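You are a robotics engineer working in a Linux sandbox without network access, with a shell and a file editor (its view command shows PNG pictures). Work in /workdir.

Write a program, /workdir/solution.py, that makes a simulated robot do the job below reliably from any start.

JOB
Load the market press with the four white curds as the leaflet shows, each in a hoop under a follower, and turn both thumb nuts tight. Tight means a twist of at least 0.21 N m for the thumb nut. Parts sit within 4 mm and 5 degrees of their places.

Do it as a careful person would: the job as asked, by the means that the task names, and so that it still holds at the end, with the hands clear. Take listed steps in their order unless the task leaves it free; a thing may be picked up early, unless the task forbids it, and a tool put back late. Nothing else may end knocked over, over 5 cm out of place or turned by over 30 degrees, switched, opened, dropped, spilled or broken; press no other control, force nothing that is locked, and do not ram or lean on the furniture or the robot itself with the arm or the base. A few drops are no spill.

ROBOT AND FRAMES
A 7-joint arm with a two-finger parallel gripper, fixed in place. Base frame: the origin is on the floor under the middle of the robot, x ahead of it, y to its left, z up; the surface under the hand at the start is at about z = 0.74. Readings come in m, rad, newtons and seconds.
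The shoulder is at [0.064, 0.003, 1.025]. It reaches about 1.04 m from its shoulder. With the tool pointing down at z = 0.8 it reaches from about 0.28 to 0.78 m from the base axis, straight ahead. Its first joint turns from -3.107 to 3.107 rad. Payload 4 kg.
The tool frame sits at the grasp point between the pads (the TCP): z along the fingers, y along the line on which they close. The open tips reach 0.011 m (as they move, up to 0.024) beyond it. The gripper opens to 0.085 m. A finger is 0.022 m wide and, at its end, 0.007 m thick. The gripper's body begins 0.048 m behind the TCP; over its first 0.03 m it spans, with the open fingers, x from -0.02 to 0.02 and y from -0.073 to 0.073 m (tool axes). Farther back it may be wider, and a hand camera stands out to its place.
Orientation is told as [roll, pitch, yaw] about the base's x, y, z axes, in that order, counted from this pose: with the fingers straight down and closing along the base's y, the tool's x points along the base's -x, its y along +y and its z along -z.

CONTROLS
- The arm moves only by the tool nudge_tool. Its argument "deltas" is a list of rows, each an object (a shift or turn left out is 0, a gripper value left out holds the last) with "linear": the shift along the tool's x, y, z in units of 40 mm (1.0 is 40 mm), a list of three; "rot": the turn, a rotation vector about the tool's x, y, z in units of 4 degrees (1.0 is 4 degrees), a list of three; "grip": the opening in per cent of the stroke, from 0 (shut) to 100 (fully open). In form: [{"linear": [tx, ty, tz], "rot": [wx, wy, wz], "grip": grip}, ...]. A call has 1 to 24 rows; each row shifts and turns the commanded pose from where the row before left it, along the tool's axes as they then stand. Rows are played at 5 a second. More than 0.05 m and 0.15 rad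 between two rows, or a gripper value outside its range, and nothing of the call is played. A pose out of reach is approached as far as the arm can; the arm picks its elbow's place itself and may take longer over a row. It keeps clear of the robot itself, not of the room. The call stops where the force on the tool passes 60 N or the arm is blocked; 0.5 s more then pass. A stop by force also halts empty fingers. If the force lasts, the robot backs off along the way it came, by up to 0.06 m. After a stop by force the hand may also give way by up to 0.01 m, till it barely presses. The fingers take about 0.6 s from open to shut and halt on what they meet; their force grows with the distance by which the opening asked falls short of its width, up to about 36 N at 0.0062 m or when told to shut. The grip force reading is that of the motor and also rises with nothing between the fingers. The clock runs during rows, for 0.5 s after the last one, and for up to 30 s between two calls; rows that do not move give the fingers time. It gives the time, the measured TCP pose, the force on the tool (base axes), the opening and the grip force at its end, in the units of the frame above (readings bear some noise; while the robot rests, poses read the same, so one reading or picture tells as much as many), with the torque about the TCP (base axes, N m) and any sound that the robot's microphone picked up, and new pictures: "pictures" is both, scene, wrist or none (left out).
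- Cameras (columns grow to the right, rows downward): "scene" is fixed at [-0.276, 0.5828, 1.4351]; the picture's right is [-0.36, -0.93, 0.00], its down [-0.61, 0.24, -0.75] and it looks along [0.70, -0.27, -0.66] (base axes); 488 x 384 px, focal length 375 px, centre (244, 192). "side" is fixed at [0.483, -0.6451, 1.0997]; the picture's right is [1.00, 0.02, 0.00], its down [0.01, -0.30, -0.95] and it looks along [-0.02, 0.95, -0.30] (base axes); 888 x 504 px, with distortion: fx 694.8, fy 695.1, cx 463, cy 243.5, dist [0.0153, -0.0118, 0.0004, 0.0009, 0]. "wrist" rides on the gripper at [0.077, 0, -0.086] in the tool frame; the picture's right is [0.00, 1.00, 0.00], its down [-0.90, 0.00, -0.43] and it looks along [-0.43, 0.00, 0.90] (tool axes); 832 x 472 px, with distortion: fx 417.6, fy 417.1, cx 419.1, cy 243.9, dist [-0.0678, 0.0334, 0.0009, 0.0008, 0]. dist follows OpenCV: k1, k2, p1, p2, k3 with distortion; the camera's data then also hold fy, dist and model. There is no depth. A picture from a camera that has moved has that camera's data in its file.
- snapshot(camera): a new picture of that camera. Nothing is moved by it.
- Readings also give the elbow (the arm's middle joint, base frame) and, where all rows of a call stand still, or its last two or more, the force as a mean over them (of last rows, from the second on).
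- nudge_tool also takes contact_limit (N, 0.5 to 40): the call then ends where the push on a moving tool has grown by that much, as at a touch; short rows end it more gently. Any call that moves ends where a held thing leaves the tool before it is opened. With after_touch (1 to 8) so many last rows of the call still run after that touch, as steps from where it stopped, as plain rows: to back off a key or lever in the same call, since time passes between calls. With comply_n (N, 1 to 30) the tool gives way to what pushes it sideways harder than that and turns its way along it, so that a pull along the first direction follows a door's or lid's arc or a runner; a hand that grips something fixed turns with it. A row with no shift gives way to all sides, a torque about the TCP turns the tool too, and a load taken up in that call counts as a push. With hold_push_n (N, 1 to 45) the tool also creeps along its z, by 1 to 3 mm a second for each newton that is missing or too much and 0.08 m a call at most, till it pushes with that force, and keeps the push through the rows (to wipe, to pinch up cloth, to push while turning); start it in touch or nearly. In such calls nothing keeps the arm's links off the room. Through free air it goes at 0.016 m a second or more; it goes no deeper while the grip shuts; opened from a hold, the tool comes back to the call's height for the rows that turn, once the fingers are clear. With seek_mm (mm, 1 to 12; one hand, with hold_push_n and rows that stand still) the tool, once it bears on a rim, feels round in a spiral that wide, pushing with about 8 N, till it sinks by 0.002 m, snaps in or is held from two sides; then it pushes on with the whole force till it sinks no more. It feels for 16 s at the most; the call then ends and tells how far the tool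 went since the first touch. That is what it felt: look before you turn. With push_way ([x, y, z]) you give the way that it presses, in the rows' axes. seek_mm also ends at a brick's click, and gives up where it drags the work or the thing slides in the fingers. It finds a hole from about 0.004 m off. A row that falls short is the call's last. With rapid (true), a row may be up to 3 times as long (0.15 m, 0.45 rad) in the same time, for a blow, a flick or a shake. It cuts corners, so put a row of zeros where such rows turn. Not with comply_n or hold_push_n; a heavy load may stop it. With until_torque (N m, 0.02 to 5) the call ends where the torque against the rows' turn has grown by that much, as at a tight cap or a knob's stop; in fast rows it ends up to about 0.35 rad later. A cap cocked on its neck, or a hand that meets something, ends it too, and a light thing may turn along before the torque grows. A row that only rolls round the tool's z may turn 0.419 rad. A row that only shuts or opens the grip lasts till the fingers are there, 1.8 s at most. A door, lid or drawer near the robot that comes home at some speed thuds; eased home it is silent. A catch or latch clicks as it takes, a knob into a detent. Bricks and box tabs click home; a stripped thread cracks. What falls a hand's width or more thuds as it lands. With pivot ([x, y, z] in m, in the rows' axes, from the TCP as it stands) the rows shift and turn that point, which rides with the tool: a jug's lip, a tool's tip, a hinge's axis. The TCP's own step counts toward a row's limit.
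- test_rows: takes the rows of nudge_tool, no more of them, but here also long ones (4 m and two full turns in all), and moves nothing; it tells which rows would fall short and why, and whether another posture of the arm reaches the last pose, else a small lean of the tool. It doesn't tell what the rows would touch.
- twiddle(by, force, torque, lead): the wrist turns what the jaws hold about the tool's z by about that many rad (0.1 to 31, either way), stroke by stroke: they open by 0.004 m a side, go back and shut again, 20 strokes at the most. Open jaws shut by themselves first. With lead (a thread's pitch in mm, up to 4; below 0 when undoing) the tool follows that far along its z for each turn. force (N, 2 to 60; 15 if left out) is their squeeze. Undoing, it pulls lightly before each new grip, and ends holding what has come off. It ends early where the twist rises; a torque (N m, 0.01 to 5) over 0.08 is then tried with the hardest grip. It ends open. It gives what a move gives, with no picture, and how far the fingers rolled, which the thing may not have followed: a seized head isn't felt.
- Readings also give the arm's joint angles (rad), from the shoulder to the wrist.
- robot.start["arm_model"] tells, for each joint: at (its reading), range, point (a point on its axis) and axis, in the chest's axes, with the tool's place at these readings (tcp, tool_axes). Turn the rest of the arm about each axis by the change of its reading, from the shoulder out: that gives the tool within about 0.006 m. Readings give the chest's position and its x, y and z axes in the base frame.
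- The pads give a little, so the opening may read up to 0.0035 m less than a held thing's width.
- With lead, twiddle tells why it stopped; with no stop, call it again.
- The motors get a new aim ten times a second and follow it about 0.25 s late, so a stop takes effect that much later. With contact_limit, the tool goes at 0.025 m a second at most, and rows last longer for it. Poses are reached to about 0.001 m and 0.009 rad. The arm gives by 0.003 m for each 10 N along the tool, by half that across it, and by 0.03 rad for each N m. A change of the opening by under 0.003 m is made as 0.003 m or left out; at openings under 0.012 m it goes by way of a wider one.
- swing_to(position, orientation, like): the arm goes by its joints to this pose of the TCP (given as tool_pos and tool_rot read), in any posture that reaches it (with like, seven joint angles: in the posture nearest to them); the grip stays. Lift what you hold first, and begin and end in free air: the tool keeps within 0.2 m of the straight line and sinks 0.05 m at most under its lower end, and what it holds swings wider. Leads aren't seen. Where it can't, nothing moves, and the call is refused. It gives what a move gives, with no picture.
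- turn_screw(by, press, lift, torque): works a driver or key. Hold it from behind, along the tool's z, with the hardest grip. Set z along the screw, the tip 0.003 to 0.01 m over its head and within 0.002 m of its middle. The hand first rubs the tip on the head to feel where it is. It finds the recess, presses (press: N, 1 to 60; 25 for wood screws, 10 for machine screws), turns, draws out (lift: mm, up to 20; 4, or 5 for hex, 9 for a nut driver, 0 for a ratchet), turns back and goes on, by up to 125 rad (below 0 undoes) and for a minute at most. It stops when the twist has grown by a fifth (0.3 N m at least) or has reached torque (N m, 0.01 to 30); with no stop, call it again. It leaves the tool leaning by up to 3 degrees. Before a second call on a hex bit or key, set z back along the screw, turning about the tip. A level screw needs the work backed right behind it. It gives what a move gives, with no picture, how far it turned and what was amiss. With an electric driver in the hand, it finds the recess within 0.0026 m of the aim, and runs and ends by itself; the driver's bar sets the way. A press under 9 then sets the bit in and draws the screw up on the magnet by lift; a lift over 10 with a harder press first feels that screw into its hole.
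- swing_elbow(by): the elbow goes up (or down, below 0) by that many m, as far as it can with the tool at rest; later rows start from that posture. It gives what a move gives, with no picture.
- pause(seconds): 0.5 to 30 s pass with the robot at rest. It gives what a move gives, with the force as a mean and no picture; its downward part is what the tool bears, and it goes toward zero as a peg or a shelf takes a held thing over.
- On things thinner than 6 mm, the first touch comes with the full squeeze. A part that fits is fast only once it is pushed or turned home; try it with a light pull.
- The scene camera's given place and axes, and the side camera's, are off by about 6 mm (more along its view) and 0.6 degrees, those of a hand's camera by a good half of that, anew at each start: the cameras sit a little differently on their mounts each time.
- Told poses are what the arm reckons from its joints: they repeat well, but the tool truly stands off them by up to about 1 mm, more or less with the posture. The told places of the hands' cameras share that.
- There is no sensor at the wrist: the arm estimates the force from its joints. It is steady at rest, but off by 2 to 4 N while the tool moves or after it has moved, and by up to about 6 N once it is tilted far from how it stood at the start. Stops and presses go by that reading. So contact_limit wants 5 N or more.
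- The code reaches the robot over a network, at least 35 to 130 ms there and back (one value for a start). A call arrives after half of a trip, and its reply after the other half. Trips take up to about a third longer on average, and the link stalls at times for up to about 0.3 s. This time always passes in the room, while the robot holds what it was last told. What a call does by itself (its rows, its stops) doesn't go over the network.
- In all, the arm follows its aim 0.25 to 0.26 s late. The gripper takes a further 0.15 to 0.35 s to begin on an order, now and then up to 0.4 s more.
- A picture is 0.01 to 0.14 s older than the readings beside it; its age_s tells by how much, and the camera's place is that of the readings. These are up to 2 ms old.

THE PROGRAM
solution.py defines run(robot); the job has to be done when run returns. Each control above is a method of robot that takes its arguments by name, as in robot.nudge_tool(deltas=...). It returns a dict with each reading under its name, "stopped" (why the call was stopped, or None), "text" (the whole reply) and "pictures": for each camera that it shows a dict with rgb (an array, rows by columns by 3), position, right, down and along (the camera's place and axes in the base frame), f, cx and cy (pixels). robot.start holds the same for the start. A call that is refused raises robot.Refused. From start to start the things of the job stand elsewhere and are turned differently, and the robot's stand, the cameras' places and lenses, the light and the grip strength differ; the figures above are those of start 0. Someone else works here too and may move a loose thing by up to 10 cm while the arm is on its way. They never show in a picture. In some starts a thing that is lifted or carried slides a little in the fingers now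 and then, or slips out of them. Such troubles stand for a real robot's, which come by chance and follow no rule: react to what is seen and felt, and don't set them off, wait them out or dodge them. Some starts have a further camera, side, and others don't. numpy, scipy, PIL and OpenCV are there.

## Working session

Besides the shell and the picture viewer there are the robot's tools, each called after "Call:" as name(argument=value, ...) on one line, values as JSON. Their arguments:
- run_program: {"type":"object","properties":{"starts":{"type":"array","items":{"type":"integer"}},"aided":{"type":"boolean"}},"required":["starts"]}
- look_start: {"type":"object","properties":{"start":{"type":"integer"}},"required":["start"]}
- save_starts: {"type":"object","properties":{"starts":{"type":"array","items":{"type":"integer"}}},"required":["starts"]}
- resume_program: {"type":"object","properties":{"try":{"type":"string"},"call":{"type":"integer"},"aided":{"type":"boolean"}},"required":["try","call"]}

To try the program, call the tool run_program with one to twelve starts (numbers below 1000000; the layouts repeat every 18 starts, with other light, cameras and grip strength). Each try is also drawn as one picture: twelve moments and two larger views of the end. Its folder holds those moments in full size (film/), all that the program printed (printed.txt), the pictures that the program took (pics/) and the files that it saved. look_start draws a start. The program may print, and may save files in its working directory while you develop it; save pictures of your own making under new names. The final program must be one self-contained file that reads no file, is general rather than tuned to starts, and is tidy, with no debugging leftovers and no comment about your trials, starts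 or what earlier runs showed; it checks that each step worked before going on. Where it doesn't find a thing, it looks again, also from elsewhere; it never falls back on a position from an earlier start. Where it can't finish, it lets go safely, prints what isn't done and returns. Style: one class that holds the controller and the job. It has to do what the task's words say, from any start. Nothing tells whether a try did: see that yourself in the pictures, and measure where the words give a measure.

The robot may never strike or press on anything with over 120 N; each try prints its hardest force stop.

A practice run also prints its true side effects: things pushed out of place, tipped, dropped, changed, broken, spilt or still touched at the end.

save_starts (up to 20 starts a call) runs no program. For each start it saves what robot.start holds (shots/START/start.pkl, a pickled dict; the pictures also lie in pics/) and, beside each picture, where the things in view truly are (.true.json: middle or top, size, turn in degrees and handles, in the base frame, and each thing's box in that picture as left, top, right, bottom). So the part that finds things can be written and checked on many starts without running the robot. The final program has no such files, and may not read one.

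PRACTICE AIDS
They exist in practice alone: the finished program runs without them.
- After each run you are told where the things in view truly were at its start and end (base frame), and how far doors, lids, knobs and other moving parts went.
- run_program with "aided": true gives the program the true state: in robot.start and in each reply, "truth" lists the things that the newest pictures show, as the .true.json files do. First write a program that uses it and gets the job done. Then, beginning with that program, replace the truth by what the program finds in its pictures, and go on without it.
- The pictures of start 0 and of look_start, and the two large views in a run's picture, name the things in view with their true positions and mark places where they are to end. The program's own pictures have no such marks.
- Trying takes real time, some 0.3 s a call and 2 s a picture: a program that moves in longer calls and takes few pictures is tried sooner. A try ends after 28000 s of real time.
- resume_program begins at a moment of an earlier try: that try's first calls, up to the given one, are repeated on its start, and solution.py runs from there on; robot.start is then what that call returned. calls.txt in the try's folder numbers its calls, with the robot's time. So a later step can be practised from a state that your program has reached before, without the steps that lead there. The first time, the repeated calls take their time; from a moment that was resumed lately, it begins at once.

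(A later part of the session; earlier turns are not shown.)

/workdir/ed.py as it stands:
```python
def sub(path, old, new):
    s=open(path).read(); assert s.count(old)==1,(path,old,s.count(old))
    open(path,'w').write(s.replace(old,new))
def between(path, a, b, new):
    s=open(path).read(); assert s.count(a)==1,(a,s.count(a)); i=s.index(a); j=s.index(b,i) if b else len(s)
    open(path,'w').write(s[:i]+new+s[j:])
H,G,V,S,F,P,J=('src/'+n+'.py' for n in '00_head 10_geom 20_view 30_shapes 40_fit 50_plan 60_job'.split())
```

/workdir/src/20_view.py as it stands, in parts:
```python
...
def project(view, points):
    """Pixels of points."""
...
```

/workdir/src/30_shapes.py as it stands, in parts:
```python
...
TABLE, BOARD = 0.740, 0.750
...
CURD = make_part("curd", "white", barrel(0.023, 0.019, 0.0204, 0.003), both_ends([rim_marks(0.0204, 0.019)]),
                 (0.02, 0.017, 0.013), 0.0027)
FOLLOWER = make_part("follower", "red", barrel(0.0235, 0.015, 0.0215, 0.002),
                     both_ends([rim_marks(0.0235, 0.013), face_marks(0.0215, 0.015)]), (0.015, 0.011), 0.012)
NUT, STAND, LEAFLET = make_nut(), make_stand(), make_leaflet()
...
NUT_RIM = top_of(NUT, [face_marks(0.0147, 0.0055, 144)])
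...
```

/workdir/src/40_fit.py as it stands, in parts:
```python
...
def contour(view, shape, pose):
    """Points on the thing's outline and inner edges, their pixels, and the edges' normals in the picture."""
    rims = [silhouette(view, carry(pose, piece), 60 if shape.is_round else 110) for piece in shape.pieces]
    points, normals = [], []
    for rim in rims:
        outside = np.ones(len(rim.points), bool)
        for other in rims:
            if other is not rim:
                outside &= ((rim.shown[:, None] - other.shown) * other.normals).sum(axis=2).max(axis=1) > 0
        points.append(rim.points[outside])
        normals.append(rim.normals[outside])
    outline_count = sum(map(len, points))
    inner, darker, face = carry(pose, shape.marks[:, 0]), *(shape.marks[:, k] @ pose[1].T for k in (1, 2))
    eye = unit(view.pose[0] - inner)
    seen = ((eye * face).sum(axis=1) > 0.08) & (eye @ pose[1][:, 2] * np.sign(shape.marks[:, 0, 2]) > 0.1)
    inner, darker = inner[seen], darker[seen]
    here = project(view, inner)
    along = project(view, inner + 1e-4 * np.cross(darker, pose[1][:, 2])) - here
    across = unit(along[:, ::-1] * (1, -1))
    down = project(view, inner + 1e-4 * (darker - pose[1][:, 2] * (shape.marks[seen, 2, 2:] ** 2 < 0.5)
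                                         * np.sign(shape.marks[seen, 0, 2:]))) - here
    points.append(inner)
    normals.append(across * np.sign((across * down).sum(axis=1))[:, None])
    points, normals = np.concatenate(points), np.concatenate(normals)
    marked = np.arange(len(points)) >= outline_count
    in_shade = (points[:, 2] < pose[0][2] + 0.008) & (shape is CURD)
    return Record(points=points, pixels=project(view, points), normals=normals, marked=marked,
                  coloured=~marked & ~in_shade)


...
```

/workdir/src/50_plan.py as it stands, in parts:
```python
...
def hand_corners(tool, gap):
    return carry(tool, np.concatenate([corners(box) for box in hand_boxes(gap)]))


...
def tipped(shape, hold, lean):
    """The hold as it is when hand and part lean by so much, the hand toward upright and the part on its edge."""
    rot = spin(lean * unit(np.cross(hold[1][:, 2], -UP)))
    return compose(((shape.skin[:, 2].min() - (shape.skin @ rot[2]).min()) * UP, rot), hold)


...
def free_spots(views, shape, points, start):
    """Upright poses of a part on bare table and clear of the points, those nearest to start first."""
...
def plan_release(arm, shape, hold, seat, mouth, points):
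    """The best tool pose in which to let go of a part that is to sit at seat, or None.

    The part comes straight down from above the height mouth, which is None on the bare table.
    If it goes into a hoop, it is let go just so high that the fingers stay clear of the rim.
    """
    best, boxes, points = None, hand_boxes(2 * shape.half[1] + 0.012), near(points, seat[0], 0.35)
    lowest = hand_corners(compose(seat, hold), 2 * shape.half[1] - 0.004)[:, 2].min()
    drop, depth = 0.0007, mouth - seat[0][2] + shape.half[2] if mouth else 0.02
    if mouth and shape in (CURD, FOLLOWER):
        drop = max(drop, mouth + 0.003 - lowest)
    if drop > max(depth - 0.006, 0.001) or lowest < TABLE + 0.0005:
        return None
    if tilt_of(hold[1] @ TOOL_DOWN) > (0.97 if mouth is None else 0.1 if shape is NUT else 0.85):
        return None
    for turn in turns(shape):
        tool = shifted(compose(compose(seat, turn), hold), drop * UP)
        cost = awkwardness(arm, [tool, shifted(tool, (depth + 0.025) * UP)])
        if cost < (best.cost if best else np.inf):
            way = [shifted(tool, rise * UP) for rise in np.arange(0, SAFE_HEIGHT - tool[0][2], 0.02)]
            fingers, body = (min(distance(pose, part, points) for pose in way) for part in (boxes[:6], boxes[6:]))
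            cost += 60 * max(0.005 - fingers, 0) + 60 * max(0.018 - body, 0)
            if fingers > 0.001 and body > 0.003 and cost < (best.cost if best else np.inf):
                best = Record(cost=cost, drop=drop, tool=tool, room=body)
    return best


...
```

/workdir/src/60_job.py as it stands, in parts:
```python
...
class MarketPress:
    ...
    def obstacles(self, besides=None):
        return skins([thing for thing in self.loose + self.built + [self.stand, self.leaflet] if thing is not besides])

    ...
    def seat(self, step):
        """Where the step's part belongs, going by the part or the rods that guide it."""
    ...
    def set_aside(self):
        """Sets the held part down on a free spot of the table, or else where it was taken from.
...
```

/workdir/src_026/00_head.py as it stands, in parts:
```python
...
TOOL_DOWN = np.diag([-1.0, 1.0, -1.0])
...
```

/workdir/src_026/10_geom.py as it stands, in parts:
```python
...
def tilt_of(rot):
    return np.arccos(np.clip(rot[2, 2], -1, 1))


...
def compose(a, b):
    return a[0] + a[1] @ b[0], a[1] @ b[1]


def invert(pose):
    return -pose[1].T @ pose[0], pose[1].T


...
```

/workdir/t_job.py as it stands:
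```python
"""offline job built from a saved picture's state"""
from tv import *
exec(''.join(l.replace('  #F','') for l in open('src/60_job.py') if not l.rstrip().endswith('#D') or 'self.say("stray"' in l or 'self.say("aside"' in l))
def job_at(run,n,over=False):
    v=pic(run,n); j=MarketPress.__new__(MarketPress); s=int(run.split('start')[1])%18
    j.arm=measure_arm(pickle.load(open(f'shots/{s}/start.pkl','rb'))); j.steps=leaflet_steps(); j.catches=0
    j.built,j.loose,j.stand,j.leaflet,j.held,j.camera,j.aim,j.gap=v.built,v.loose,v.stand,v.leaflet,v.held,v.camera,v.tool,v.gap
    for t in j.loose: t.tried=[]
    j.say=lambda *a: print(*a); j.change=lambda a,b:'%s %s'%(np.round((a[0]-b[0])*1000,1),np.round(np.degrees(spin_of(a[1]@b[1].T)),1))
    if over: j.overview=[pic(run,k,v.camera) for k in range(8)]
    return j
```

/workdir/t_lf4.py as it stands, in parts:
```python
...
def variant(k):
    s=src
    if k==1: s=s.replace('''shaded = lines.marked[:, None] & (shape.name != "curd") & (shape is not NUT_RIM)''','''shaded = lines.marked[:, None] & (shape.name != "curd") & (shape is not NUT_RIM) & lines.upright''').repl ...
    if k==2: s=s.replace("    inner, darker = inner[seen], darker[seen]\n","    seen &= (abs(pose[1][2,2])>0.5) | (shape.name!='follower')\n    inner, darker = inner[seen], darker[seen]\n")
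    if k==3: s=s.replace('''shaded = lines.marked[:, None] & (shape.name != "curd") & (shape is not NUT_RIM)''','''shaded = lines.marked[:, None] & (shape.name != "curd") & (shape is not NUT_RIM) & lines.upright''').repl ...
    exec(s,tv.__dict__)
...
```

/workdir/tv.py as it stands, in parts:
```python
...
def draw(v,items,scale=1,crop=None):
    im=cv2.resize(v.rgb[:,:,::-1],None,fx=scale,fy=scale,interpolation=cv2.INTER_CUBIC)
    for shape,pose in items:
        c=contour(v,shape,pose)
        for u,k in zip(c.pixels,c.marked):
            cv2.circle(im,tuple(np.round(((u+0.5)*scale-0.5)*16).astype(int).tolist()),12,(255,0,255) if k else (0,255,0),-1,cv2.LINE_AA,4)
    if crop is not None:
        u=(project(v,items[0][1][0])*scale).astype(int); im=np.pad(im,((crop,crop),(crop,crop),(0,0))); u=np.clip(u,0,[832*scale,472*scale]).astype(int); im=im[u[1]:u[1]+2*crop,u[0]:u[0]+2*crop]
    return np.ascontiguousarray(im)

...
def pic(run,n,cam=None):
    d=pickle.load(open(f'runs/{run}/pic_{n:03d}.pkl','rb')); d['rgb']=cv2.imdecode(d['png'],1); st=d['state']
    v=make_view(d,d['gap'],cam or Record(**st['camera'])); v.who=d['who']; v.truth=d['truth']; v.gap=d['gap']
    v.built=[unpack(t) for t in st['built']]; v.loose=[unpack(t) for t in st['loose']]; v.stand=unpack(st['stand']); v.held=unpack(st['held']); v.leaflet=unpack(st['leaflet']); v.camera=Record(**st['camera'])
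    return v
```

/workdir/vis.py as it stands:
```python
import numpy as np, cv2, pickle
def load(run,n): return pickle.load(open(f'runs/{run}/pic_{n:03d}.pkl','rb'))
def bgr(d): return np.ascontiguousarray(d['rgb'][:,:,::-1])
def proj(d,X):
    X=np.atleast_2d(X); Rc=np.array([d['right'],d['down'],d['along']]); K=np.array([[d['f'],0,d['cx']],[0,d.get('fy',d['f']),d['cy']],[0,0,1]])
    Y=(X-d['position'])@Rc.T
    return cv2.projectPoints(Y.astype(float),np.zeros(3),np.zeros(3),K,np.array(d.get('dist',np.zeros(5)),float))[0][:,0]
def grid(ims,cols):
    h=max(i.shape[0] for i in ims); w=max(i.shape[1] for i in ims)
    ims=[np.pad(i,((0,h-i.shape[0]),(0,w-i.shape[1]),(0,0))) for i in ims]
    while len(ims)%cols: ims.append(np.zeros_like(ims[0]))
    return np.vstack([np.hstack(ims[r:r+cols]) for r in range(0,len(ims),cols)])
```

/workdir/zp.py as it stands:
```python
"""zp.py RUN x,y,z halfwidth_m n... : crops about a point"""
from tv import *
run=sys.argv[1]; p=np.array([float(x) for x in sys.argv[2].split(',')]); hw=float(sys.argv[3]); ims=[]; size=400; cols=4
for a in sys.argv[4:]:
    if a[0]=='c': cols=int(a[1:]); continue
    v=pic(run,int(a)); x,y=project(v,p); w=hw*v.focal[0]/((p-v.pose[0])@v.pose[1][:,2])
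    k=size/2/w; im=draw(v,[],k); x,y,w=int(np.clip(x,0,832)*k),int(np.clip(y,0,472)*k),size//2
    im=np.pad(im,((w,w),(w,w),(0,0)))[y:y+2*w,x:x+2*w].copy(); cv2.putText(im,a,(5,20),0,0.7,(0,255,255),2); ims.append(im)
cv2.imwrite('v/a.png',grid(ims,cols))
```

```bash
cd /workdir; python3 - <<'E'
from ed import *
sub(F,'''    return Record(points=points, pixels=project(view, points), normals=normals, marked=marked,
                  coloured=~marked & ~in_shade)
''','''    evenly_lit = shape.name == "curd" or shape is NUT_RIM or shape.name == "follower" and abs(pose[1][2, 2]) < 0.5
    return Record(points=points, pixels=project(view, points), normals=normals,
                  shaded=marked & (not evenly_lit), coloured=~marked & ~in_shade)
''')
sub(F,'''    shaded = lines.marked[:, None] & (shape.name != "curd") & (shape is not NUT_RIM)
    contrast = np.where(shaded, np''','''    contrast = np.where(lines.shaded[:, None], np''')
sub('tv.py','zip(c.pixels,c.marked)','zip(c.pixels,~c.coloured)')
E
grep -n "marked" src/*.py; grep -v TRUE runs/027_start74/log.txt | cut -c1-260 | grep -n -B14 -A42 "SPILLED thumb" | head -150
```

```text
src/40_fit.py:43:    marked = np.arange(len(points)) >= outline_count
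src/40_fit.py:47:                  shaded=marked & (not evenly_lit), coloured=~marked & ~in_shade)
589-[773 932s] pic 207
590-[773 932s] seen thumb nut [430 385 760] t0 0.90; thumb nut [383 417 753] t53 0.87
591-[773 932s] grasp thumb nut 0.05 0.0153 0.054000000000000006 [ 0.805  0.534  0.779 -0.635  0.     0.   ] [0.    0.    0.018] [0. 0. 0.]
592-[775 938s] grip 0.054 0.054 0.0
593-[777 939s] pic 208
594-[777 939s] close [-0.2  0.1 -0. ] [ 0.  0. -0.] 0.93 0.95
595-[781 944s] pic 209
596-[781 944s] between [-0.6 -0.2 -0.2] [ 0.1 -0.2 -0. ] 0.97
597-[782 946s] grip 0.018 0.0288 42.4
598-[784 947s] pic 210
599-[784 947s] shut [-0.6  0.1  0.5] [ 0.   0.4 -0.1] 1.0
600-[787 950s] pic 211
601-[787 950s] in hand [-0.  0.  0.] [-0.   0.1  0. ] 0.97 [-0.631  0.068 18.949] 0.0288 42.0
602-[790 958s] grip 0.042 0.042 0.2
603:[791 960s] SPILLED thumb nut drop [ 0.39 -0.12  0.75]
604-[797 968s] pic 212
605-[800 972s] pic 213
606-[800 972s] seen thumb nut [ 334 -124  746] t180 0.97
607-[804 983s] pic 214
608-[807 987s] pic 215
609-[807 987s] seen thumb nut [383 417 754] t53 0.87
610-[807 987s] grasp thumb nut 4.94 0.05 0.054000000000000006 [ 0.922  0.535  0.769  0.515 -0.281  0.405] [0.007 0.    0.017] [0.    0.436 0.   ]
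611-[809 993s] grip 0.054 0.054 0.2
612-[811 994s] pic 216
613-[811 994s] close [ 0.  -0.   1.1] [-0.1 -1.3  1.8] 0.9 1.0
614-[815 1000s] pic 217
615-[815 1000s] between [-0.1 -1.1 -0.4] [ 0.2 -0.   0. ] 0.88
616-[816 1002s] grip 0.018 0.0281 39.4
617-[818 1003s] pic 218
618-[818 1003s] shut [-1.2  0.2  0.7] [0.3 0.7 0.1] 0.73
619-[821 1006s] pic 219
620-[821 1006s] in hand [ 0.2 -0.   0.3] [ 0.  -0.1 -0. ] 0.65 [-2.122  0.241 19.239] 0.0281 39.3
621-[821 1006s] aside [0.66 0.28 0.75] [ 0.435  0.656  0.769  0.264  0.106 -0.413] 2.4148365394514667e-06
622-[824 1015s] grip 0.042 0.042 0.0
623-[825 1017s] MISHAP the thumb nut had to be set down for a new hold
624-[830 1024s] pic 220
625-[833 1028s] pic 221
626-[833 1028s] seen thumb nut [660 281 750] t0 0.90
627-[833 1028s] grasp thumb nut 0.01 0.05 0.054000000000000006 [ 0.438  0.663  0.769 -0.083  0.     0.   ] [0.    0.    0.018] [0. 0. 0.]
628-[835 1033s] grip 0.054 0.054 0.0
629-[837 1034s] pic 222
630-[837 1034s] close [-0.2 -0.3  0. ] [ 0. -0. -0.] 0.93 0.96
631-[841 1039s] pic 223
632-[841 1039s] between [-0.7 -0.2 -0.4] [ 0.  -0.2  0. ] 0.95
633-[842 1041s] grip 0.018 0.03 42.5
634-[844 1042s] pic 224
635-[844 1042s] shut [-0.8  0.1  0. ] [-0.1  0.6 -0. ] 0.98
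636-[847 1045s] pic 225
637-[847 1045s] in hand [-0.  0. -0.] [-0.1 -0.  -0. ] 0.92 [-0.785  0.097 18.407] 0.03 42.8
638-[847 1045s] release 0.0 0.05 0.0007 [-0.104  0.525  0.982 -0.005  0.002  0.01 ]
639-[850 1049s] pic 226
640-[853 1053s] pic 227
641-[853 1053s] in hand [-0.  0.  0.] [-0.1  0.1 -0. ] 0.94 [-0.786  0.098 18.448] 0.03 42.8
642-[853 1053s] stand [0.4 0.2 0.1] [-0.  -0.  -0.2] 0.77
643-[853 1053s] error [ 13.9 118.7 -51.6] [ 0.4  0.1 -0. ]
644-[857 1057s] pic 228
645-[857 1057s] in hand [-0.  0. -0.] [-0.   0.1  0. ] 0.95 [-0.787  0.1   18.447] 0.03 43.3
```

```bash
cd /workdir; grep -v TRUE runs/027_start74/log.txt | cut -c1-260 | sed -n 646,720p
```

```text
[857 1057s] stand [-0.5 -0.9 -0. ] [0.  0.  0.6] 0.82
[857 1057s] error [ -0.2  -0.1 -13.1] [-0.  -0.1  0.1]
[860 1059s] pic 229
[860 1059s] in hand [-0. -0.  0.] [-0.   0.1  0. ] 0.96 [-0.787  0.092 18.491] 0.03 43.2
[860 1059s] stand [-0.1  0.  -0. ] [0. 0. 0.] 0.83
[860 1059s] error [-0.   0.6  0.9] [-0.2  0.3  0. ]
[862 1061s] lowered True [-0.7  0.2  0.4] [-0.1  0.2 -0. ] [0.0, 1.5, -0.8]
[864 1062s] pic 230
[864 1062s] in hand [-0.  0. -0.] [-0.   0.1  0. ] 0.94 [-0.788  0.101 18.484] 0.03 42.7
[864 1062s] miss [0.179 0.314 0.839]
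[865 1064s] grip 0.042 0.042 0.0
[868 1067s] pic 231
[871 1069s] pic 232
[871 1069s] placed [-0.6  0.1 -1.4] [ 0.9 -0.2 -0. ] 0.95
[871 1069s] ==== step 16 real 2183
[875 1073s] pic 233
[878 1077s] pic 234
[878 1077s] seen thumb nut [ 334 -124  746] t180 0.93
[878 1077s] SPILL FAILED Traceback (most recent call last):
  File "solution.py", line 1776, in EXPERIMENT
    try: thing=spill(job,step,how,thing)
               ~~~~~^^^^^^^^^^^^^^^^^^^^
  File "solution.py", line 1740, in spill
    job.pick(step,*found)
    ~~~~~~~~^^^^^^^^^^^^^
  File "solution.py", line 1284, in pick
    grasp = self.approach(step, thing, views)
  File "solution.py", line 1262, in approach
    raise RuntimeError(f"the hand does not get at the {shape.name}")
RuntimeError: the hand does not get at the thumb nut

[883 1085s] pic 235
[886 1088s] pic 236
[886 1088s] seen thumb nut [ 334 -124  746] t180 0.93
[886 1088s] grasp thumb nut 9.72 0.0374 0.054000000000000006 [-0.423  0.312  0.766  0.078 -0.061  0.783] [ 0.011  0.    -0.021] [0.    2.356 0.   ]
[888 1096s] grip 0.054 0.054 0.1
[890 1097s] pic 237
[890 1097s] close [-0.2 -0.2  0.5] [ 0. -0. -0.] 0.89 0.78
[894 1103s] pic 238
[894 1103s] between [-1.5  0.2 -0.4] [-0.2 -0.4  0. ] 0.57
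[895 1105s] grip 0.018 0.0295 42.7
[897 1106s] pic 239
[897 1106s] shut [-1.5 -0.2  1.8] [ 0.1 -1.3 -0.1] 0.71
[900 1109s] pic 240
[900 1109s] in hand [ 3.2  0.5 -4.1] [-0.   2.9  0. ] 0.71 [ 8.45   0.305 20.391] 0.0295 42.5
[900 1109s] MISHAP there is no room to set the thumb nut down
[902 1110s] pic 241
[902 1110s] in hand [-0.  0. -0.] [-0.1  0.   0.1] 0.72 [ 8.447  0.346 20.388] 0.0295 42.4
[903 1114s] MISHAP there is no room to set the thumb nut down
[905 1115s] pic 242
[905 1115s] in hand [-0.1 -0.  -0.1] [-0.   0.   0.1] 0.76 [ 8.384  0.345 20.252] 0.0295 42.6
[906 1116s] MISHAP there is no room to set the thumb nut down
[908 1117s] pic 243
[908 1117s] in hand [-0. -0. -0.] [-0. -0.  0.] 0.82 [ 8.362  0.342 20.204] 0.0295 42.7
[909 1118s] MISHAP there is no room to set the thumb nut down
[911 1119s] pic 244
[911 1119s] in hand [-0.1  0.  -0.2] [-0.  -0.3  0. ] 0.85 [ 8.251  0.381 19.967] 0.0295 42.9
[912 1120s] MISHAP there is no room to set the thumb nut down
[914 1121s] pic 245
[914 1121s] in hand [ 0.1 -0.   0.2] [-0.  0.  0.] 0.82 [ 8.351  0.369 20.18 ] 0.0295 42.8
[915 1122s] MISHAP there is no room to set the thumb nut down
[917 1123s] pic 246
[917 1123s] in hand [0. 0. 0.] [ 0.   0.1 -0. ] 0.8 [ 8.37   0.374 20.22 ] 0.0295 42.4
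[918 1124s] MISHAP there is no room to set the thumb nut down
[920 1125s] pic 247
[920 1125s] in hand [ 0. -0.  0.] [-0.   0.1  0. ] 0.77 [ 8.376  0.356 20.232] 0.0295 42.7
[921 1126s] MISHAP there is no room to set the thumb nut down
[923 1127s] pic 248
[923 1127s] in hand [0. 0. 0.] [-0.   0.1  0. ] 0.76 [ 8.383  0.361 20.249] 0.0295 42.4
[924 1128s] MISHAP there is no room to set the thumb nut down
[926 1129s] pic 249
[926 1129s] in hand [-0.1  0.  -0.2] [-0.1 -0.2  0.1] 0.85 [ 8.306  0.392 20.082] 0.0295 42.6
[927 1130s] MISHAP there is no room to set the thumb nut down
[927 1130s] Traceback (most recent call last):
  File "solution.py", line 1708, in run
```

```bash
cd /workdir; cat > t_74.py <<'E'
from t_job import *
import tv
j=job_at('027_start74',245,over=True)
shape,points,hold=NUT,j.obstacles(),invert(j.held.grip)
spots=free_spots(j.overview,shape,points,j.aim[0]); print(len(spots))
for lean in (0,15,30,60,90,105,120):
    h=tipped(shape,hold,np.radians(lean)); seat=spots[0]
    low=hand_corners(compose(seat,h),0.026)[:,2].min()
    print(lean,np.degrees(tilt_of(h[1]@TOOL_DOWN)),(low-TABLE)*1000,sum(plan_release(j.arm,shape,h,s,None,points) is not None for s in spots))
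print(j.held.origin)
E
python3 t_74.py; python3 zp.py 027_start74 0.334,-0.124,0.746 0.03 237 238 239 c4; cp v/a.png v/c.png; python3 - <<'E'
from tv import *
ims=[]
for n in (239,240,245):
    v=pic('027_start74',n); h=pic('027_start74',max(n,240)).held
    ims.append(draw(v,[(NUT,compose(v.tool,h.grip))],4,crop=200))
cv2.imwrite('v/a.png',np.vstack([cv2.imread('v/c.png')[:,:1200],np.hstack(ims)]))
E
```

```text
55
0 133.71498633602826 -246.06195915212115 0
15 118.71498633602826 -184.43313858379983 0
30 103.71498633602828 -110.23550441116514 0
60 73.71498633602826 -18.439152825889703 0
90 43.714986336028254 -1.6238374881553108 0
105 28.714986336028247 2.710543181548064 55
120 13.714986336028243 6.860204812813242 55
(array([ 0.33, -0.12,  0.75]), array([[ 0.94, -0.34, -0.02],
       [-0.34, -0.94,  0.01],
       [-0.02,  0.  , -1.  ]]))
```

View /workdir/v/a.png

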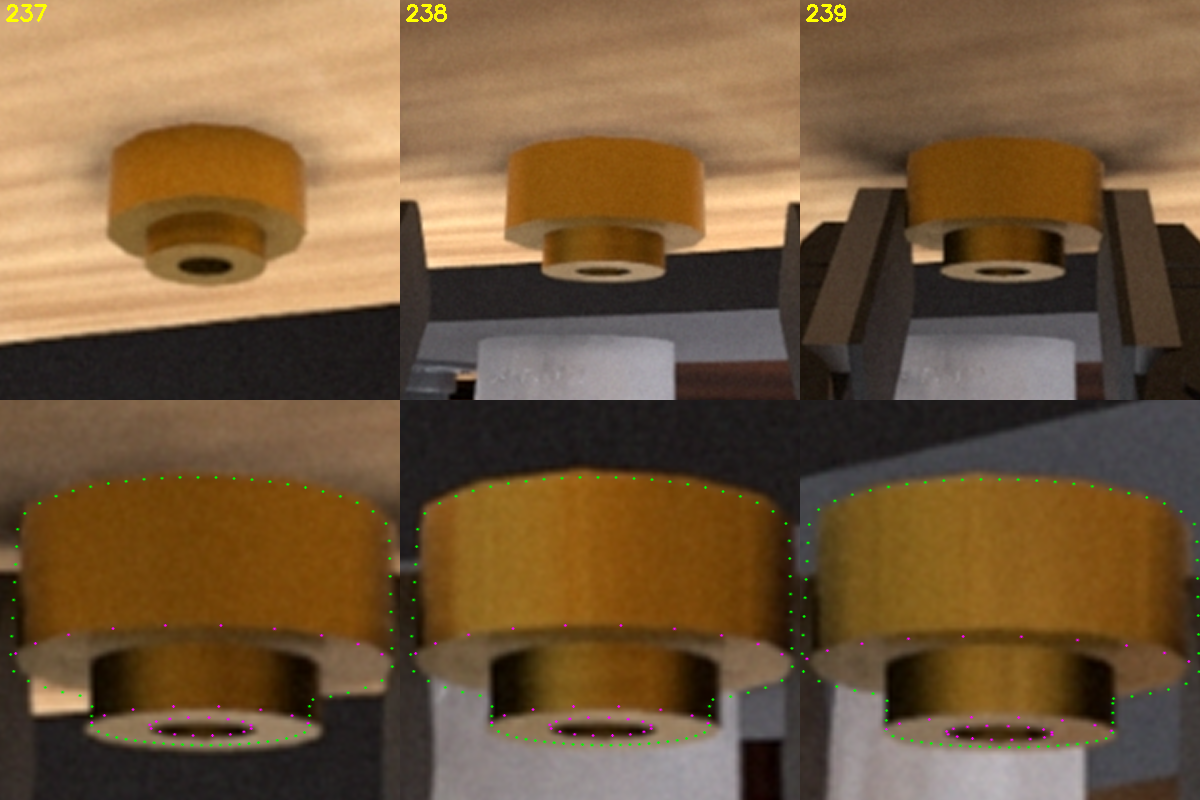

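```bash
cd /workdir; python3 - <<'E'
from ed import *
sub(P,'''    The part comes straight down from above the height mouth, which is None on the bare table.
    If it goes into a hoop, it is let go just so high that the fingers stay clear of the rim.
    """''','''    The part comes straight down from above the height mouth, which is None on the bare table. There, and if it
    goes into a hoop, it is let go just so high that the fingers stay clear of the table or the rim.
    """''')
sub(P,'''    drop, depth = 0.0007, mouth - seat[0][2] + shape.half[2] if mouth else 0.02
    if mouth and shape in (CURD, FOLLOWER):
        drop = max(drop, mouth + 0.003 - lowest)
    if drop > max(depth - 0.006, 0.001) or lowest < TABLE + 0.0005:
        return None
    if tilt_of(hold[1] @ TOOL_DOWN) > (0.97 if mouth is None else 0.1 if shape is NUT else 0.85):
        return None
''','''    drop, depth = 0.0007, mouth - seat[0][2] + shape.half[2] if mouth else 0.012
    if mouth is None or shape in (CURD, FOLLOWER):
        drop = max(drop, (mouth + 0.003 if mouth else TABLE + 0.0015) - lowest)
    if drop > max(depth - 0.006, 0.001) or lowest + drop < TABLE + 0.0012:
        return None
    if tilt_of(seat[1] @ hold[1] @ TOOL_DOWN) > (0.97 if mouth is None else 0.1 if shape is NUT else 0.85):
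        return None
''')
E
cat >> t_74.py <<'E'
j.travel=lambda p:None; j.feel=lambda p:True; j.let_go=lambda:None
j.set_aside()
E
python3 t_74.py | tail -8; cat tg.py td.py; python3 td.py 027
```

```text
60 73.71498633602826 -18.439152825889703 0
90 43.714986336028254 -1.6238374881553108 51
105 28.714986336028247 2.710543181548064 55
120 13.714986336028243 6.860204812813242 55
(array([ 0.33, -0.12,  0.75]), array([[ 0.94, -0.34, -0.02],
       [-0.34, -0.94,  0.01],
       [-0.02,  0.  , -1.  ]]))
aside [ 0.5  -0.15  0.75] [-0.37  0.46  0.77  1.6   0.76  0.02] 90.0
import glob,re,sys
for f in sorted(sum((glob.glob(f'runs/{r}_start*/log.txt') for r in sys.argv[1:]),[])):
    L=open(f).read().splitlines(); out=[]; t0=None; last=None
    for i,l in enumerate(L):
        m=re.match(r'\[\d+ (\d+)s\] nut \[\s*([-\d.]+)\s+([-\d.]+)\s+([-\d.]+)',l)
        if m: last=m
        m=re.match(r'\[\d+ (\d+)s\] turned ([\d.]+) (\S+) (\S+) (\S+)',l)
        if m:
            if last: out.append('| %s z%.1f:'%(int(float(last.group(2))),float(last.group(4))-900)); last=None
            t0=t0 or int(m.group(1)); out.append('%.0f'%float(m.group(2))); F=m.group(5)
        m=re.match(r'\[\d+ (\d+)s\] end real',l)
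        if m and t0: print(f.split('/')[1],'%ds'%(int(m.group(1))-t0),'F',F,' '.join(out))
import glob,re,sys,numpy as np
def parse(l):
    out={}
    for name,x,y,z,t in re.findall(r'(\w+) (-?[\d.]+),(-?[\d.]+),(\d+)/(\d+)',l):
        x,y,z=float(x),float(y),int(z); out[name[:2]+('U' if z>840 else 'L')+('' if name[:2] in('pl','ba') else '+' if x>0 else '-')]=(x,y,z,int(t))
    return out
for f in sorted(glob.glob(f'runs/{sys.argv[1]}_start*/log.txt')):
    L=open(f).read().splitlines(); base=None; out=[]; 
    for l in L:
        m=re.search(r'turned ([\d.]+) ',l)
        if m and 'BREAK' not in l: a=float(m.group(1))
        m=re.search(r'\] nut \[\s*([-\d.]+)\s+([-\d.]+)\s+([-\d.]+)',l)
        if m: z=float(m.group(3))-950; new=True
        if 'BREAK' in l: out.append('\n     B z%.1f '%z+re.sub(r' \(.*','',l.split('BREAK')[1]))
        if 'TRUE' in l and 'failed' not in l:
            p=parse(l); tag=l.split()[3]; s=np.array([float(x) for x in re.search(r'\[([\d.]+), (-?[\d.]+), ',l).groups()])*1000
            if base is None:
                base,s0=p,s; out.append(' '.join('%s %.0f,%.0f'%(k,v[0]-np.sign(v[0])*42,v[1]) for k,v in p.items() if k[:2]=='cu')+'\n   '); continue
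            d={k:np.hypot(p[k][0]-base[k][0],p[k][1]-base[k][1]) for k in p if k in base and k[:2] in('fo','cu')}; k=max(d,key=d.get)
            tl=max(v[3] for v in p.values())
            if tag=='step':
                out.append(('| z%.1f '%z if new else '')+'%.0f(%.0f)'%(a,d[k])); new=False
            elif tag!='down': out.append('[%s %s %.1f t%d s%.0f]'%(tag,k,d[k],tl,np.linalg.norm(s-s0)))
    if out: print(f.split('/')[1],' '.join(out))
027_start35 cuL- 0,0 cuL+ 0,-0 cuU- 0,-0 cuU+ 1,2
    | z5.7 15(0) 14(0) 5(1) 15(1) 16(1) | z5.3 12(1) 16(1) 14(1) 15(1) 15(1) | z4.9 15(1) 15(1) 15(1) 15(1) 15(1) | z4.7 15(1) 13(1) 0(1) 28(1) | z4.3 13(1) 30(2) 2(1) | z4.3 13(1) 0(1) 5(1) | z3.9 15(2) 2(2) 30(2) | z4.3 1(2) 1(2) [tight foU- 2.0 t0 s0] [wait40 foU- 2.0 t0 s0] 
     B z4.5  base -0.09 plateau 0.30 thirds [0.11, 0.3, 0.31] turned 1.0 [break foU- 2.0 t0 s0] 
     B z3.8  base -0.05 plateau 0.21 thirds [0.29, 0.15, 0.27] turned 1.8 [break foU- 2.0 t0 s0] [wait40 foU- 2.0 t0 s0]
027_start38 cuL- -1,1 cuL+ 0,-0 cuU- -1,-1 cuU+ 0,0
    | z5.5 5(1) 15(1) 27(1) 28(1) | z5.3 24(1) 13(1) 0(1) 30(1) | z5.1 2(1) 28(1) [tight cuL- 1.0 t0 s0] [wait40 cuL- 1.0 t0 s0] 
     B z5.2  base -0.09 plateau 0.19 thirds [0.11, 0.16, 0.23] turned 5.8 [break cuU- 2.0 t0 s0] 
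     B z5.1  base -0.09 plateau 0.30 thirds [0.08, 0.34, 0.27] turned 29.3 [break cuU- 3.0 t0 s0] [wait40 cuU- 3.0 t0 s0]
027_start54 cuL- 2,-2 cuL+ -1,-2 cuU- -0,-1 cuU+ 1,0
    | z6.1 30(3) 0(3) | z6.0 0(2) 29(2) | z6.1 0(2) 30(2) [tight foU+ 2.0 t0 s1] [wait40 foU+ 2.0 t0 s1] 
     B z5.7  base -0.03 plateau 0.10 thirds [0.11, 0.15, 0.05] turned 29.3 [break foU+ 2.0 t0 s1] 
     B z6.1  base 0.04 plateau 0.17 thirds [0.07, 0.12, 0.21] turned 0.4 [break foU+ 2.0 t0 s1] [wait40 foU+ 2.0 t0 s1]
027_start59 cuL- 1,4 cuL+ -2,1 cuU- -1,0 cuU+ -0,1
    | z5.3 13(1) 15(1) 30(1) 1(1) | z5.4 15(1) 0(1) 15(1) 16(1) 13(1) | z4.9 29(1) 1(1) | z5.1 30(1) 30(1) | z5.2 0(1) 1(1) [tight cuU+ 1.1 t0 s0] [wait40 cuU+ 1.1 t0 s0] 
     B z5.2  base 0.08 plateau 0.22 thirds [0.07, 0.05, 0.4] turned 29.1 [break cuU+ 1.1 t0 s0] 
     B z5.1  base 0.10 plateau 0.14 thirds [0.08, -0.05, 0.33] turned 29.6 [break cuU+ 1.1 t0 s0] [wait40 cuU+ 1.1 t0 s0]
027_start62 cuL- 0,1 cuL+ -0,1 cuU- -0,1 cuU+ 0,3
    | z5.2 10(1) 14(1) 15(1) 16(1) 13(2) | z5.3 14(2) 14(3) 15(3) 2(2) 24(2) | z4.7 1(3) 28(3) | z4.9 21(4) 1(4) 0(4) | z4.4 17(4) 0(5) 30(6) | z4.5 11(9) 10(10) 30(10) 2(11) [tight cuU+ 10.5 t2 s5] [wait40 cuU+ 11.4 t3 s6] 
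     B z5.0  base -0.01 plateau 0.20 thirds [-0.06, 0.05, 0.36] turned 12.7 [break cuU+ 12.3 t3 s6] 
     B z5.0  base 0.01 plateau 0.16 thirds [0.11, 0.26, 0.07] turned 15.4 [break cuU+ 13.2 t3 s6] [wait40 cuU+ 14.3 t4 s7]
027_start76 cuL- 0,1 cuL+ -2,-1 cuU- -0,-3 cuU+ -0,-0
    | z5.0 15(3) 15(3) 15(3) 30(3) 28(3) | z5.2 29(3) 4(3) | z4.9 0(3) 0(3) [tight cuU- 3.0 t0 s0] [wait40 cuU- 3.0 t0 s0] 
     B z5.3  base 0.03 plateau 0.20 thirds [0.21, -0.05, 0.45] turned 1.2 [break cuU- 3.2 t0 s1] 
     B z5.0  base -0.05 plateau 0.20 thirds [0.5, 0.26, 0.14] turned 29.9 [break cuU- 3.2 t0 s1]
027_start77 cuL- 1,1 cuL+ -0,-0 cuU- -0,-1 cuU+ 1,-0
    | z5.2 8(1) 0(1) 8(1) 20(1) 1(1) | z5.6 20(1) 30(1) 28(1) | z5.3 14(1) 15(1) 2(1) 30(1) | z5.5 0(1) 18(1) 30(1) 8(1) 29(1) | z5.4 30(1) 0(1) | z5.5 30(1) 30(1) | z4.9 30(1) 0(1) [tight foU- 1.0 t180 s0] [wait40 foU- 1.0 t180 s0] 
     B z5.5  base 0.23 plateau 0.10 thirds [0.28, 0.07, 0.12] turned 0.6 [break foU- 1.0 t180 s0] 
     B z4.8  base 0.18 plateau 0.23 thirds [0.5, 0.33, 0.13] turned 0.7 [break foU+ 1.0 t180 s0] [wait40 foU+ 1.0 t180 s0]
027_start78 cuL- 1,-2 cuL+ -1,1 cuU- 1,1 cuU+ 3,0
    | z5.6 16(1) 14(0) 17(0) 15(1) 14(2) | z6.1 15(2) 15(2) 15(2) 13(2) 24(2) | z5.3 14(2) 0(2) 23(2) 15(2) 14(2) | z5.0 15(2) 22(2) 0(2) 1(2) | z4.8 1(2) 30(2) | z5.0 4(2) 2(2) [tight foL- 2.3 t2 s2] [wait40 foL- 2.3 t2 s2] 
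     B z4.7  base 0.03 plateau 0.17 thirds [0.02, 0.19, 0.15] turned 27.6 [break foL- 3.6 t3 s2] 
     B z5.1  base -0.01 plateau 0.17 thirds [0.11, 0.06, 0.28] turned 18.1 [break foL- 4.5 t4 s2] [wait40 foL- 4.5 t4 s2]
```

```bash
cd /workdir; ls runs/027_start62 | grep -v "^pic_\|^state_"; ls runs/027_start62/film | head -20; cat runs/027_start62/printed.txt | cut -c1-400 | head -30; python3 tg.py 022 023 026 027; cat t_rod.py; cat dev.py
```

```text
calls.txt
film
film.png
log.txt
pics
printed.txt
solution.py
00_0s.png
01_127s.png
02_319s.png
03_751s.png
04_1144s.png
05_1462s.png
06_1497s.png
07_1532s.png
08_1583s.png
09_1615s.png
10_1665s.png
11_1809s.png
Trying again: the curd is not where it was.
Trying again: the curd slipped in the fingers.
023_start22 174s F 30.2 | 373 z55.7: 15 14 15 15 14 | 462 z55.4: 15 15 23 14 8 | 373 z55.0: 15 14 30 25 | 462 z54.9: 30 1 | 373 z54.6: 10 1 29 | 462 z55.1: 29 1
023_start24 127s F 29.2 | 478 z55.6: 15 14 9 13 1 | 352 z55.7: 16 15 14 0 0 | 477 z55.3: 2 13 29 2 | 352 z54.7: 30 1
023_start28 138s F 27.8 | 367 z55.5: 15 15 15 24 14 | 515 z55.3: 5 15 14 9 2 | 367 z54.8: 2 13 1 4 | 515 z54.8: 4 0 | 366 z54.7: 27 30
023_start31 88s F 25.5 | 529 z56.2: 15 11 0 0 | 347 z55.6: 18 11 2 29 | 529 z55.8: 1 0
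023_start35 180s F 22.3 | 465 z55.4: 15 15 15 15 15 | 471 z55.1: 9 22 2 1 | 465 z54.8: 15 7 8 14 29 | 471 z54.8: 13 16 0 30 | 465 z54.6: 14 5 0 | 471 z54.8: 30 30
023_start36 117s F 25.0 | 508 z55.7: 13 0 18 6 8 | 354 z55.7: 23 16 15 4 0 | 508 z55.5: 30 1 | 354 z55.5: 0 1
023_start37 154s F 23.6 | 367 z56.2: 14 0 18 2 0 | 494 z55.8: 1 0 | 367 z55.9: 15 13 0 0 | 493 z56.0: 16 0 0 | 367 z55.8: 15 23 1 29
023_start38 214s F 23.6 | 580 z55.2: 15 14 14 10 0 | 404 z55.9: 15 14 3 10 24 | 580 z55.1: 8 30 2 | 404 z55.6: 4 19 7 11 30 | 580 z54.9: 2 29 | 404 z55.1: 29 1 | 580 z55.1: 2 27
023_start43 156s F 31.8 | 277 z55.8: 14 15 15 14 10 | 472 z55.4: 3 15 22 30 1 | 277 z55.3: 5 29 | 472 z55.6: 3 22 0 30 | 277 z55.4: 30 29
023_start52 152s F 31.2 | 406 z55.3: 15 10 1 30 | 329 z55.7: 8 6 11 21 2 | 406 z55.5: 4 20 0 1 | 329 z55.4: 16 15 22 1 29 | 406 z55.5: 0 30
026_start33 110s F 28.5 | 498 z55.5: 15 14 7 30 29 | 328 z55.5: 5 26 | 498 z55.5: 22 15 0 0 | 328 z55.7: 30 29
026_start35 174s F 21.8 | 465 z55.2: 15 15 14 15 16 | 471 z55.7: 13 26 3 | 465 z54.5: 15 15 14 1 28 | 471 z55.6: 14 14 4 30 | 465 z54.4: 7 1 30 | 471 z55.5: 2 29
026_start56 85s F 27.4 | 580 z55.7: 14 15 14 0 29 | 404 z55.7: 29 1 | 580 z55.4: 3 3
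026_start57 130s F 33.6 | 508 z55.8: 15 15 30 30 | 411 z55.8: 30 29 | 508 z55.7: 16 29 0 | 411 z56.2: 2 8 0 30 | 508 z55.6: 1 29
026_start59 180s F 31.4 | 301 z55.2: 14 16 15 15 15 | 431 z55.8: 22 15 13 2 23 | 301 z54.6: 15 24 4 1 | 431 z55.0: 2 30 | 303 z54.7: 10 7 17 0 1 | 433 z54.9: 2 0
026_start62 176s F 19.7 | 382 z55.7: 16 15 14 13 21 | 525 z55.4: 1 15 16 28 18 | 382 z54.8: 15 15 0 4 | 525 z55.1: 26 1 | 382 z54.6: 0 6 0 0 | 525 z54.8: 3 30
026_start63 140s F 29.9 | 528 z55.3: 22 15 6 0 | 544 z55.6: 15 15 1 20 30 | 528 z55.7: 10 0 0 | 545 z55.3: 30 1 | 528 z55.3: 30 0
026_start66 141s F 23.3 | 479 z55.6: 15 15 23 5 17 | 573 z55.1: 9 9 4 2 | 478 z55.1: 7 0 29 | 573 z55.3: 15 28 5 | 478 z55.3: 0 2
026_start71 114s F 26.4 | 465 z56.5: 14 16 30 0 | 471 z55.6: 30 1 | 465 z55.9: 15 15 0 30 | 471 z55.8: 29 1
027_start35 405s F 21.7 | 465 z55.7: 15 14 5 15 16 | 471 z55.3: 12 16 14 15 15 | 465 z54.9: 15 15 15 15 15 | 471 z54.7: 15 13 0 28 | 465 z54.3: 13 30 2 | 471 z54.3: 13 0 5 | 465 z53.9: 15 2 30 | 471 z54.3: 1 1
027_start38 247s F 23.8 | 580 z55.5: 5 15 27 28 | 404 z55.3: 24 13 0 30 | 580 z55.1: 2 28
027_start54 240s F 20.1 | 508 z56.1: 30 0 | 354 z56.0: 0 29 | 508 z56.1: 0 30
027_start59 304s F 17.7 | 300 z55.3: 13 15 30 1 | 431 z55.4: 15 0 15 16 13 | 301 z54.9: 29 1 | 431 z55.1: 30 30 | 300 z55.2: 0 1
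027_start62 348s F 20.9 | 381 z55.2: 10 14 15 16 13 | 525 z55.3: 14 14 15 2 24 | 381 z54.7: 1 28 | 525 z54.9: 21 1 0 | 381 z54.4: 17 0 30 | 520 z54.5: 11 10 30 2
027_start76 211s F 23.9 | 374 z55.0: 15 15 15 30 28 | 463 z55.2: 29 4 | 374 z54.9: 0 0
027_start77 354s F 26.2 | 300 z55.2: 8 0 8 20 1 | 431 z55.6: 20 30 28 | 300 z55.3: 14 15 2 30 | 430 z55.5: 0 18 30 8 29 | 300 z55.4: 30 0 | 430 z55.5: 30 30 | 300 z54.9: 30 0
027_start78 351s F 23.6 | 477 z55.6: 16 14 17 15 14 | 351 z56.1: 15 15 15 13 24 | 477 z55.3: 14 0 23 15 14 | 351 z55.0: 15 22 0 1 | 477 z54.8: 1 30 | 350 z55.0: 4 2
import glob,pickle,re,json,numpy as np
np.set_printoptions(suppress=True,linewidth=220,precision=1)
for lay in range(18):
    t=[x for x in json.load(open(f'shots/{lay}/pics/000_scene.true.json'))['things'] if x['name']=='press stand'][0]
    print('layout',lay,t['centre'][:2],t['yaw'])
    for d in sorted(glob.glob('runs/02[236]_start*')):
        if int(d.split('start')[1])%18!=lay: continue
        S=sorted(glob.glob(d+'/state_*.pkl'),key=lambda f:int(f.split('_')[-1][:-4])); out=[]
        for f in S:
            s=pickle.load(open(f,'rb')); n=len(s['built'])
            if n in (0,1,8,15,16,17):
                p,R=s['stand']['pose']; y=np.degrees(np.arctan2(R[1,0],R[0,0])); dy=(y-t['yaw']+90)%180-90
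                a=np.radians(t['yaw']); e=(p[:2]-t['centre'][:2])*1000; e=np.array([e@[np.cos(a),np.sin(a)],e@[-np.sin(a),np.cos(a)]])
                out.append('%d:%4.1f %4.1f %4.1f'%(n,*e,dy))
        print('   ',d[5:].ljust(12),' | '.join(out[:6]))

# ================================================================ dev layer
import pickle, time, traceback, base64, os
np.set_printoptions(suppress=True, linewidth=200, precision=3)
SHAPES = {s.name: s for s in (PLANK, BAR, HOOP, CURD, FOLLOWER, NUT, STAND, LEAFLET)}
class Spy:
    def __init__(self, robot): self._r = robot; self.calls = 0; self.start = robot.start; self.Refused = robot.Refused; self.truth = robot.start.get('truth')
    def __getattr__(self, name):
        f = getattr(self._r, name)
        def call(**k):
            r = f(**k); self.calls += 1
            if r.get('truth'): self.truth = r['truth']
            return r
        return call
def pack(t): return None if t is None else {**vars(t), 'shape': t.shape.name}
def unpack(d): return None if d is None else Record(**{**d, 'shape': SHAPES[d['shape']]})
class Dev(MarketPress):
    def __init__(self, robot):
        self.log = open('log.txt', 'w'); self.n = 0; self.t0 = time.time(); self.tag = ''
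        super().__init__(Spy(robot))
    def say(self, *a): print('[%d %.0fs]' % (self.robot.calls, self.reply['time_s']), *a, file=self.log, flush=True)
    def change(self, a, b): return '%s %s' % (np.round((a[0] - b[0]) * 1000, 1), np.round(np.degrees(spin_of(a[1] @ b[1].T)), 1))
    def show(self, things):
        self.say('seen', '; '.join('%s %s t%.0f %.2f' % (t.shape.name, np.round(t.pose[0] * 1000).astype(int), np.degrees(tilt_of(t.pose[1])), t.score) for t in things))
    def state(self):
        return dict(camera=vars(self.camera), built=[pack(t) for t in self.built], loose=[pack(t) for t in self.loose], stand=pack(self.stand), leaflet=pack(self.leaflet), held=pack(self.held), aim=self.aim, calls=self.robot.calls)
    def restore(self, d):
        self.camera = Record(**d['camera']); self.built = [unpack(t) for t in d['built']]; self.loose = [unpack(t) for t in d['loose']]
        self.stand, self.leaflet, self.held, self.aim = unpack(d['stand']), unpack(d['leaflet']), unpack(d['held']), d['aim']
        self.robot.calls = d['calls']
        self.overview = [make_view({**p, 'rgb': cv2.imdecode(p['png'], 1)}, p['gap'], self.camera) for p in d.get('overview', [])]
    def mark(self):
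        self.say('==== step', len(self.built), 'real %.0f' % (time.time() - self.t0))
        pickle.dump(self.state(), open('state_%d.pkl' % self.robot.calls, 'wb'))
    def snap(self):
        pic = super().snap(); d = dict(pic)
        d['png'] = cv2.imencode('.png', np.asarray(d.pop('rgb'), np.uint8))[1]
        d.update(gap=self.gap, state=self.state(), truth=self.robot.truth, who=[f.name for f in traceback.extract_stack()[-6:-1]])
        pickle.dump(d, open('pic_%03d.pkl' % self.n, 'wb')); self.say('pic', self.n); self.n += 1
        return pic
def run(robot):
    job = Dev(robot)
    try:
        if STATE: job.restore(pickle.loads(base64.b64decode(STATE)))
        EXPERIMENT(job)
    except Exception:
        job.say(traceback.format_exc()); print(traceback.format_exc().splitlines()[-1])
    job.say('end real %.0f' % (time.time() - job.t0))
def EXPERIMENT(job):
    job.run()
```

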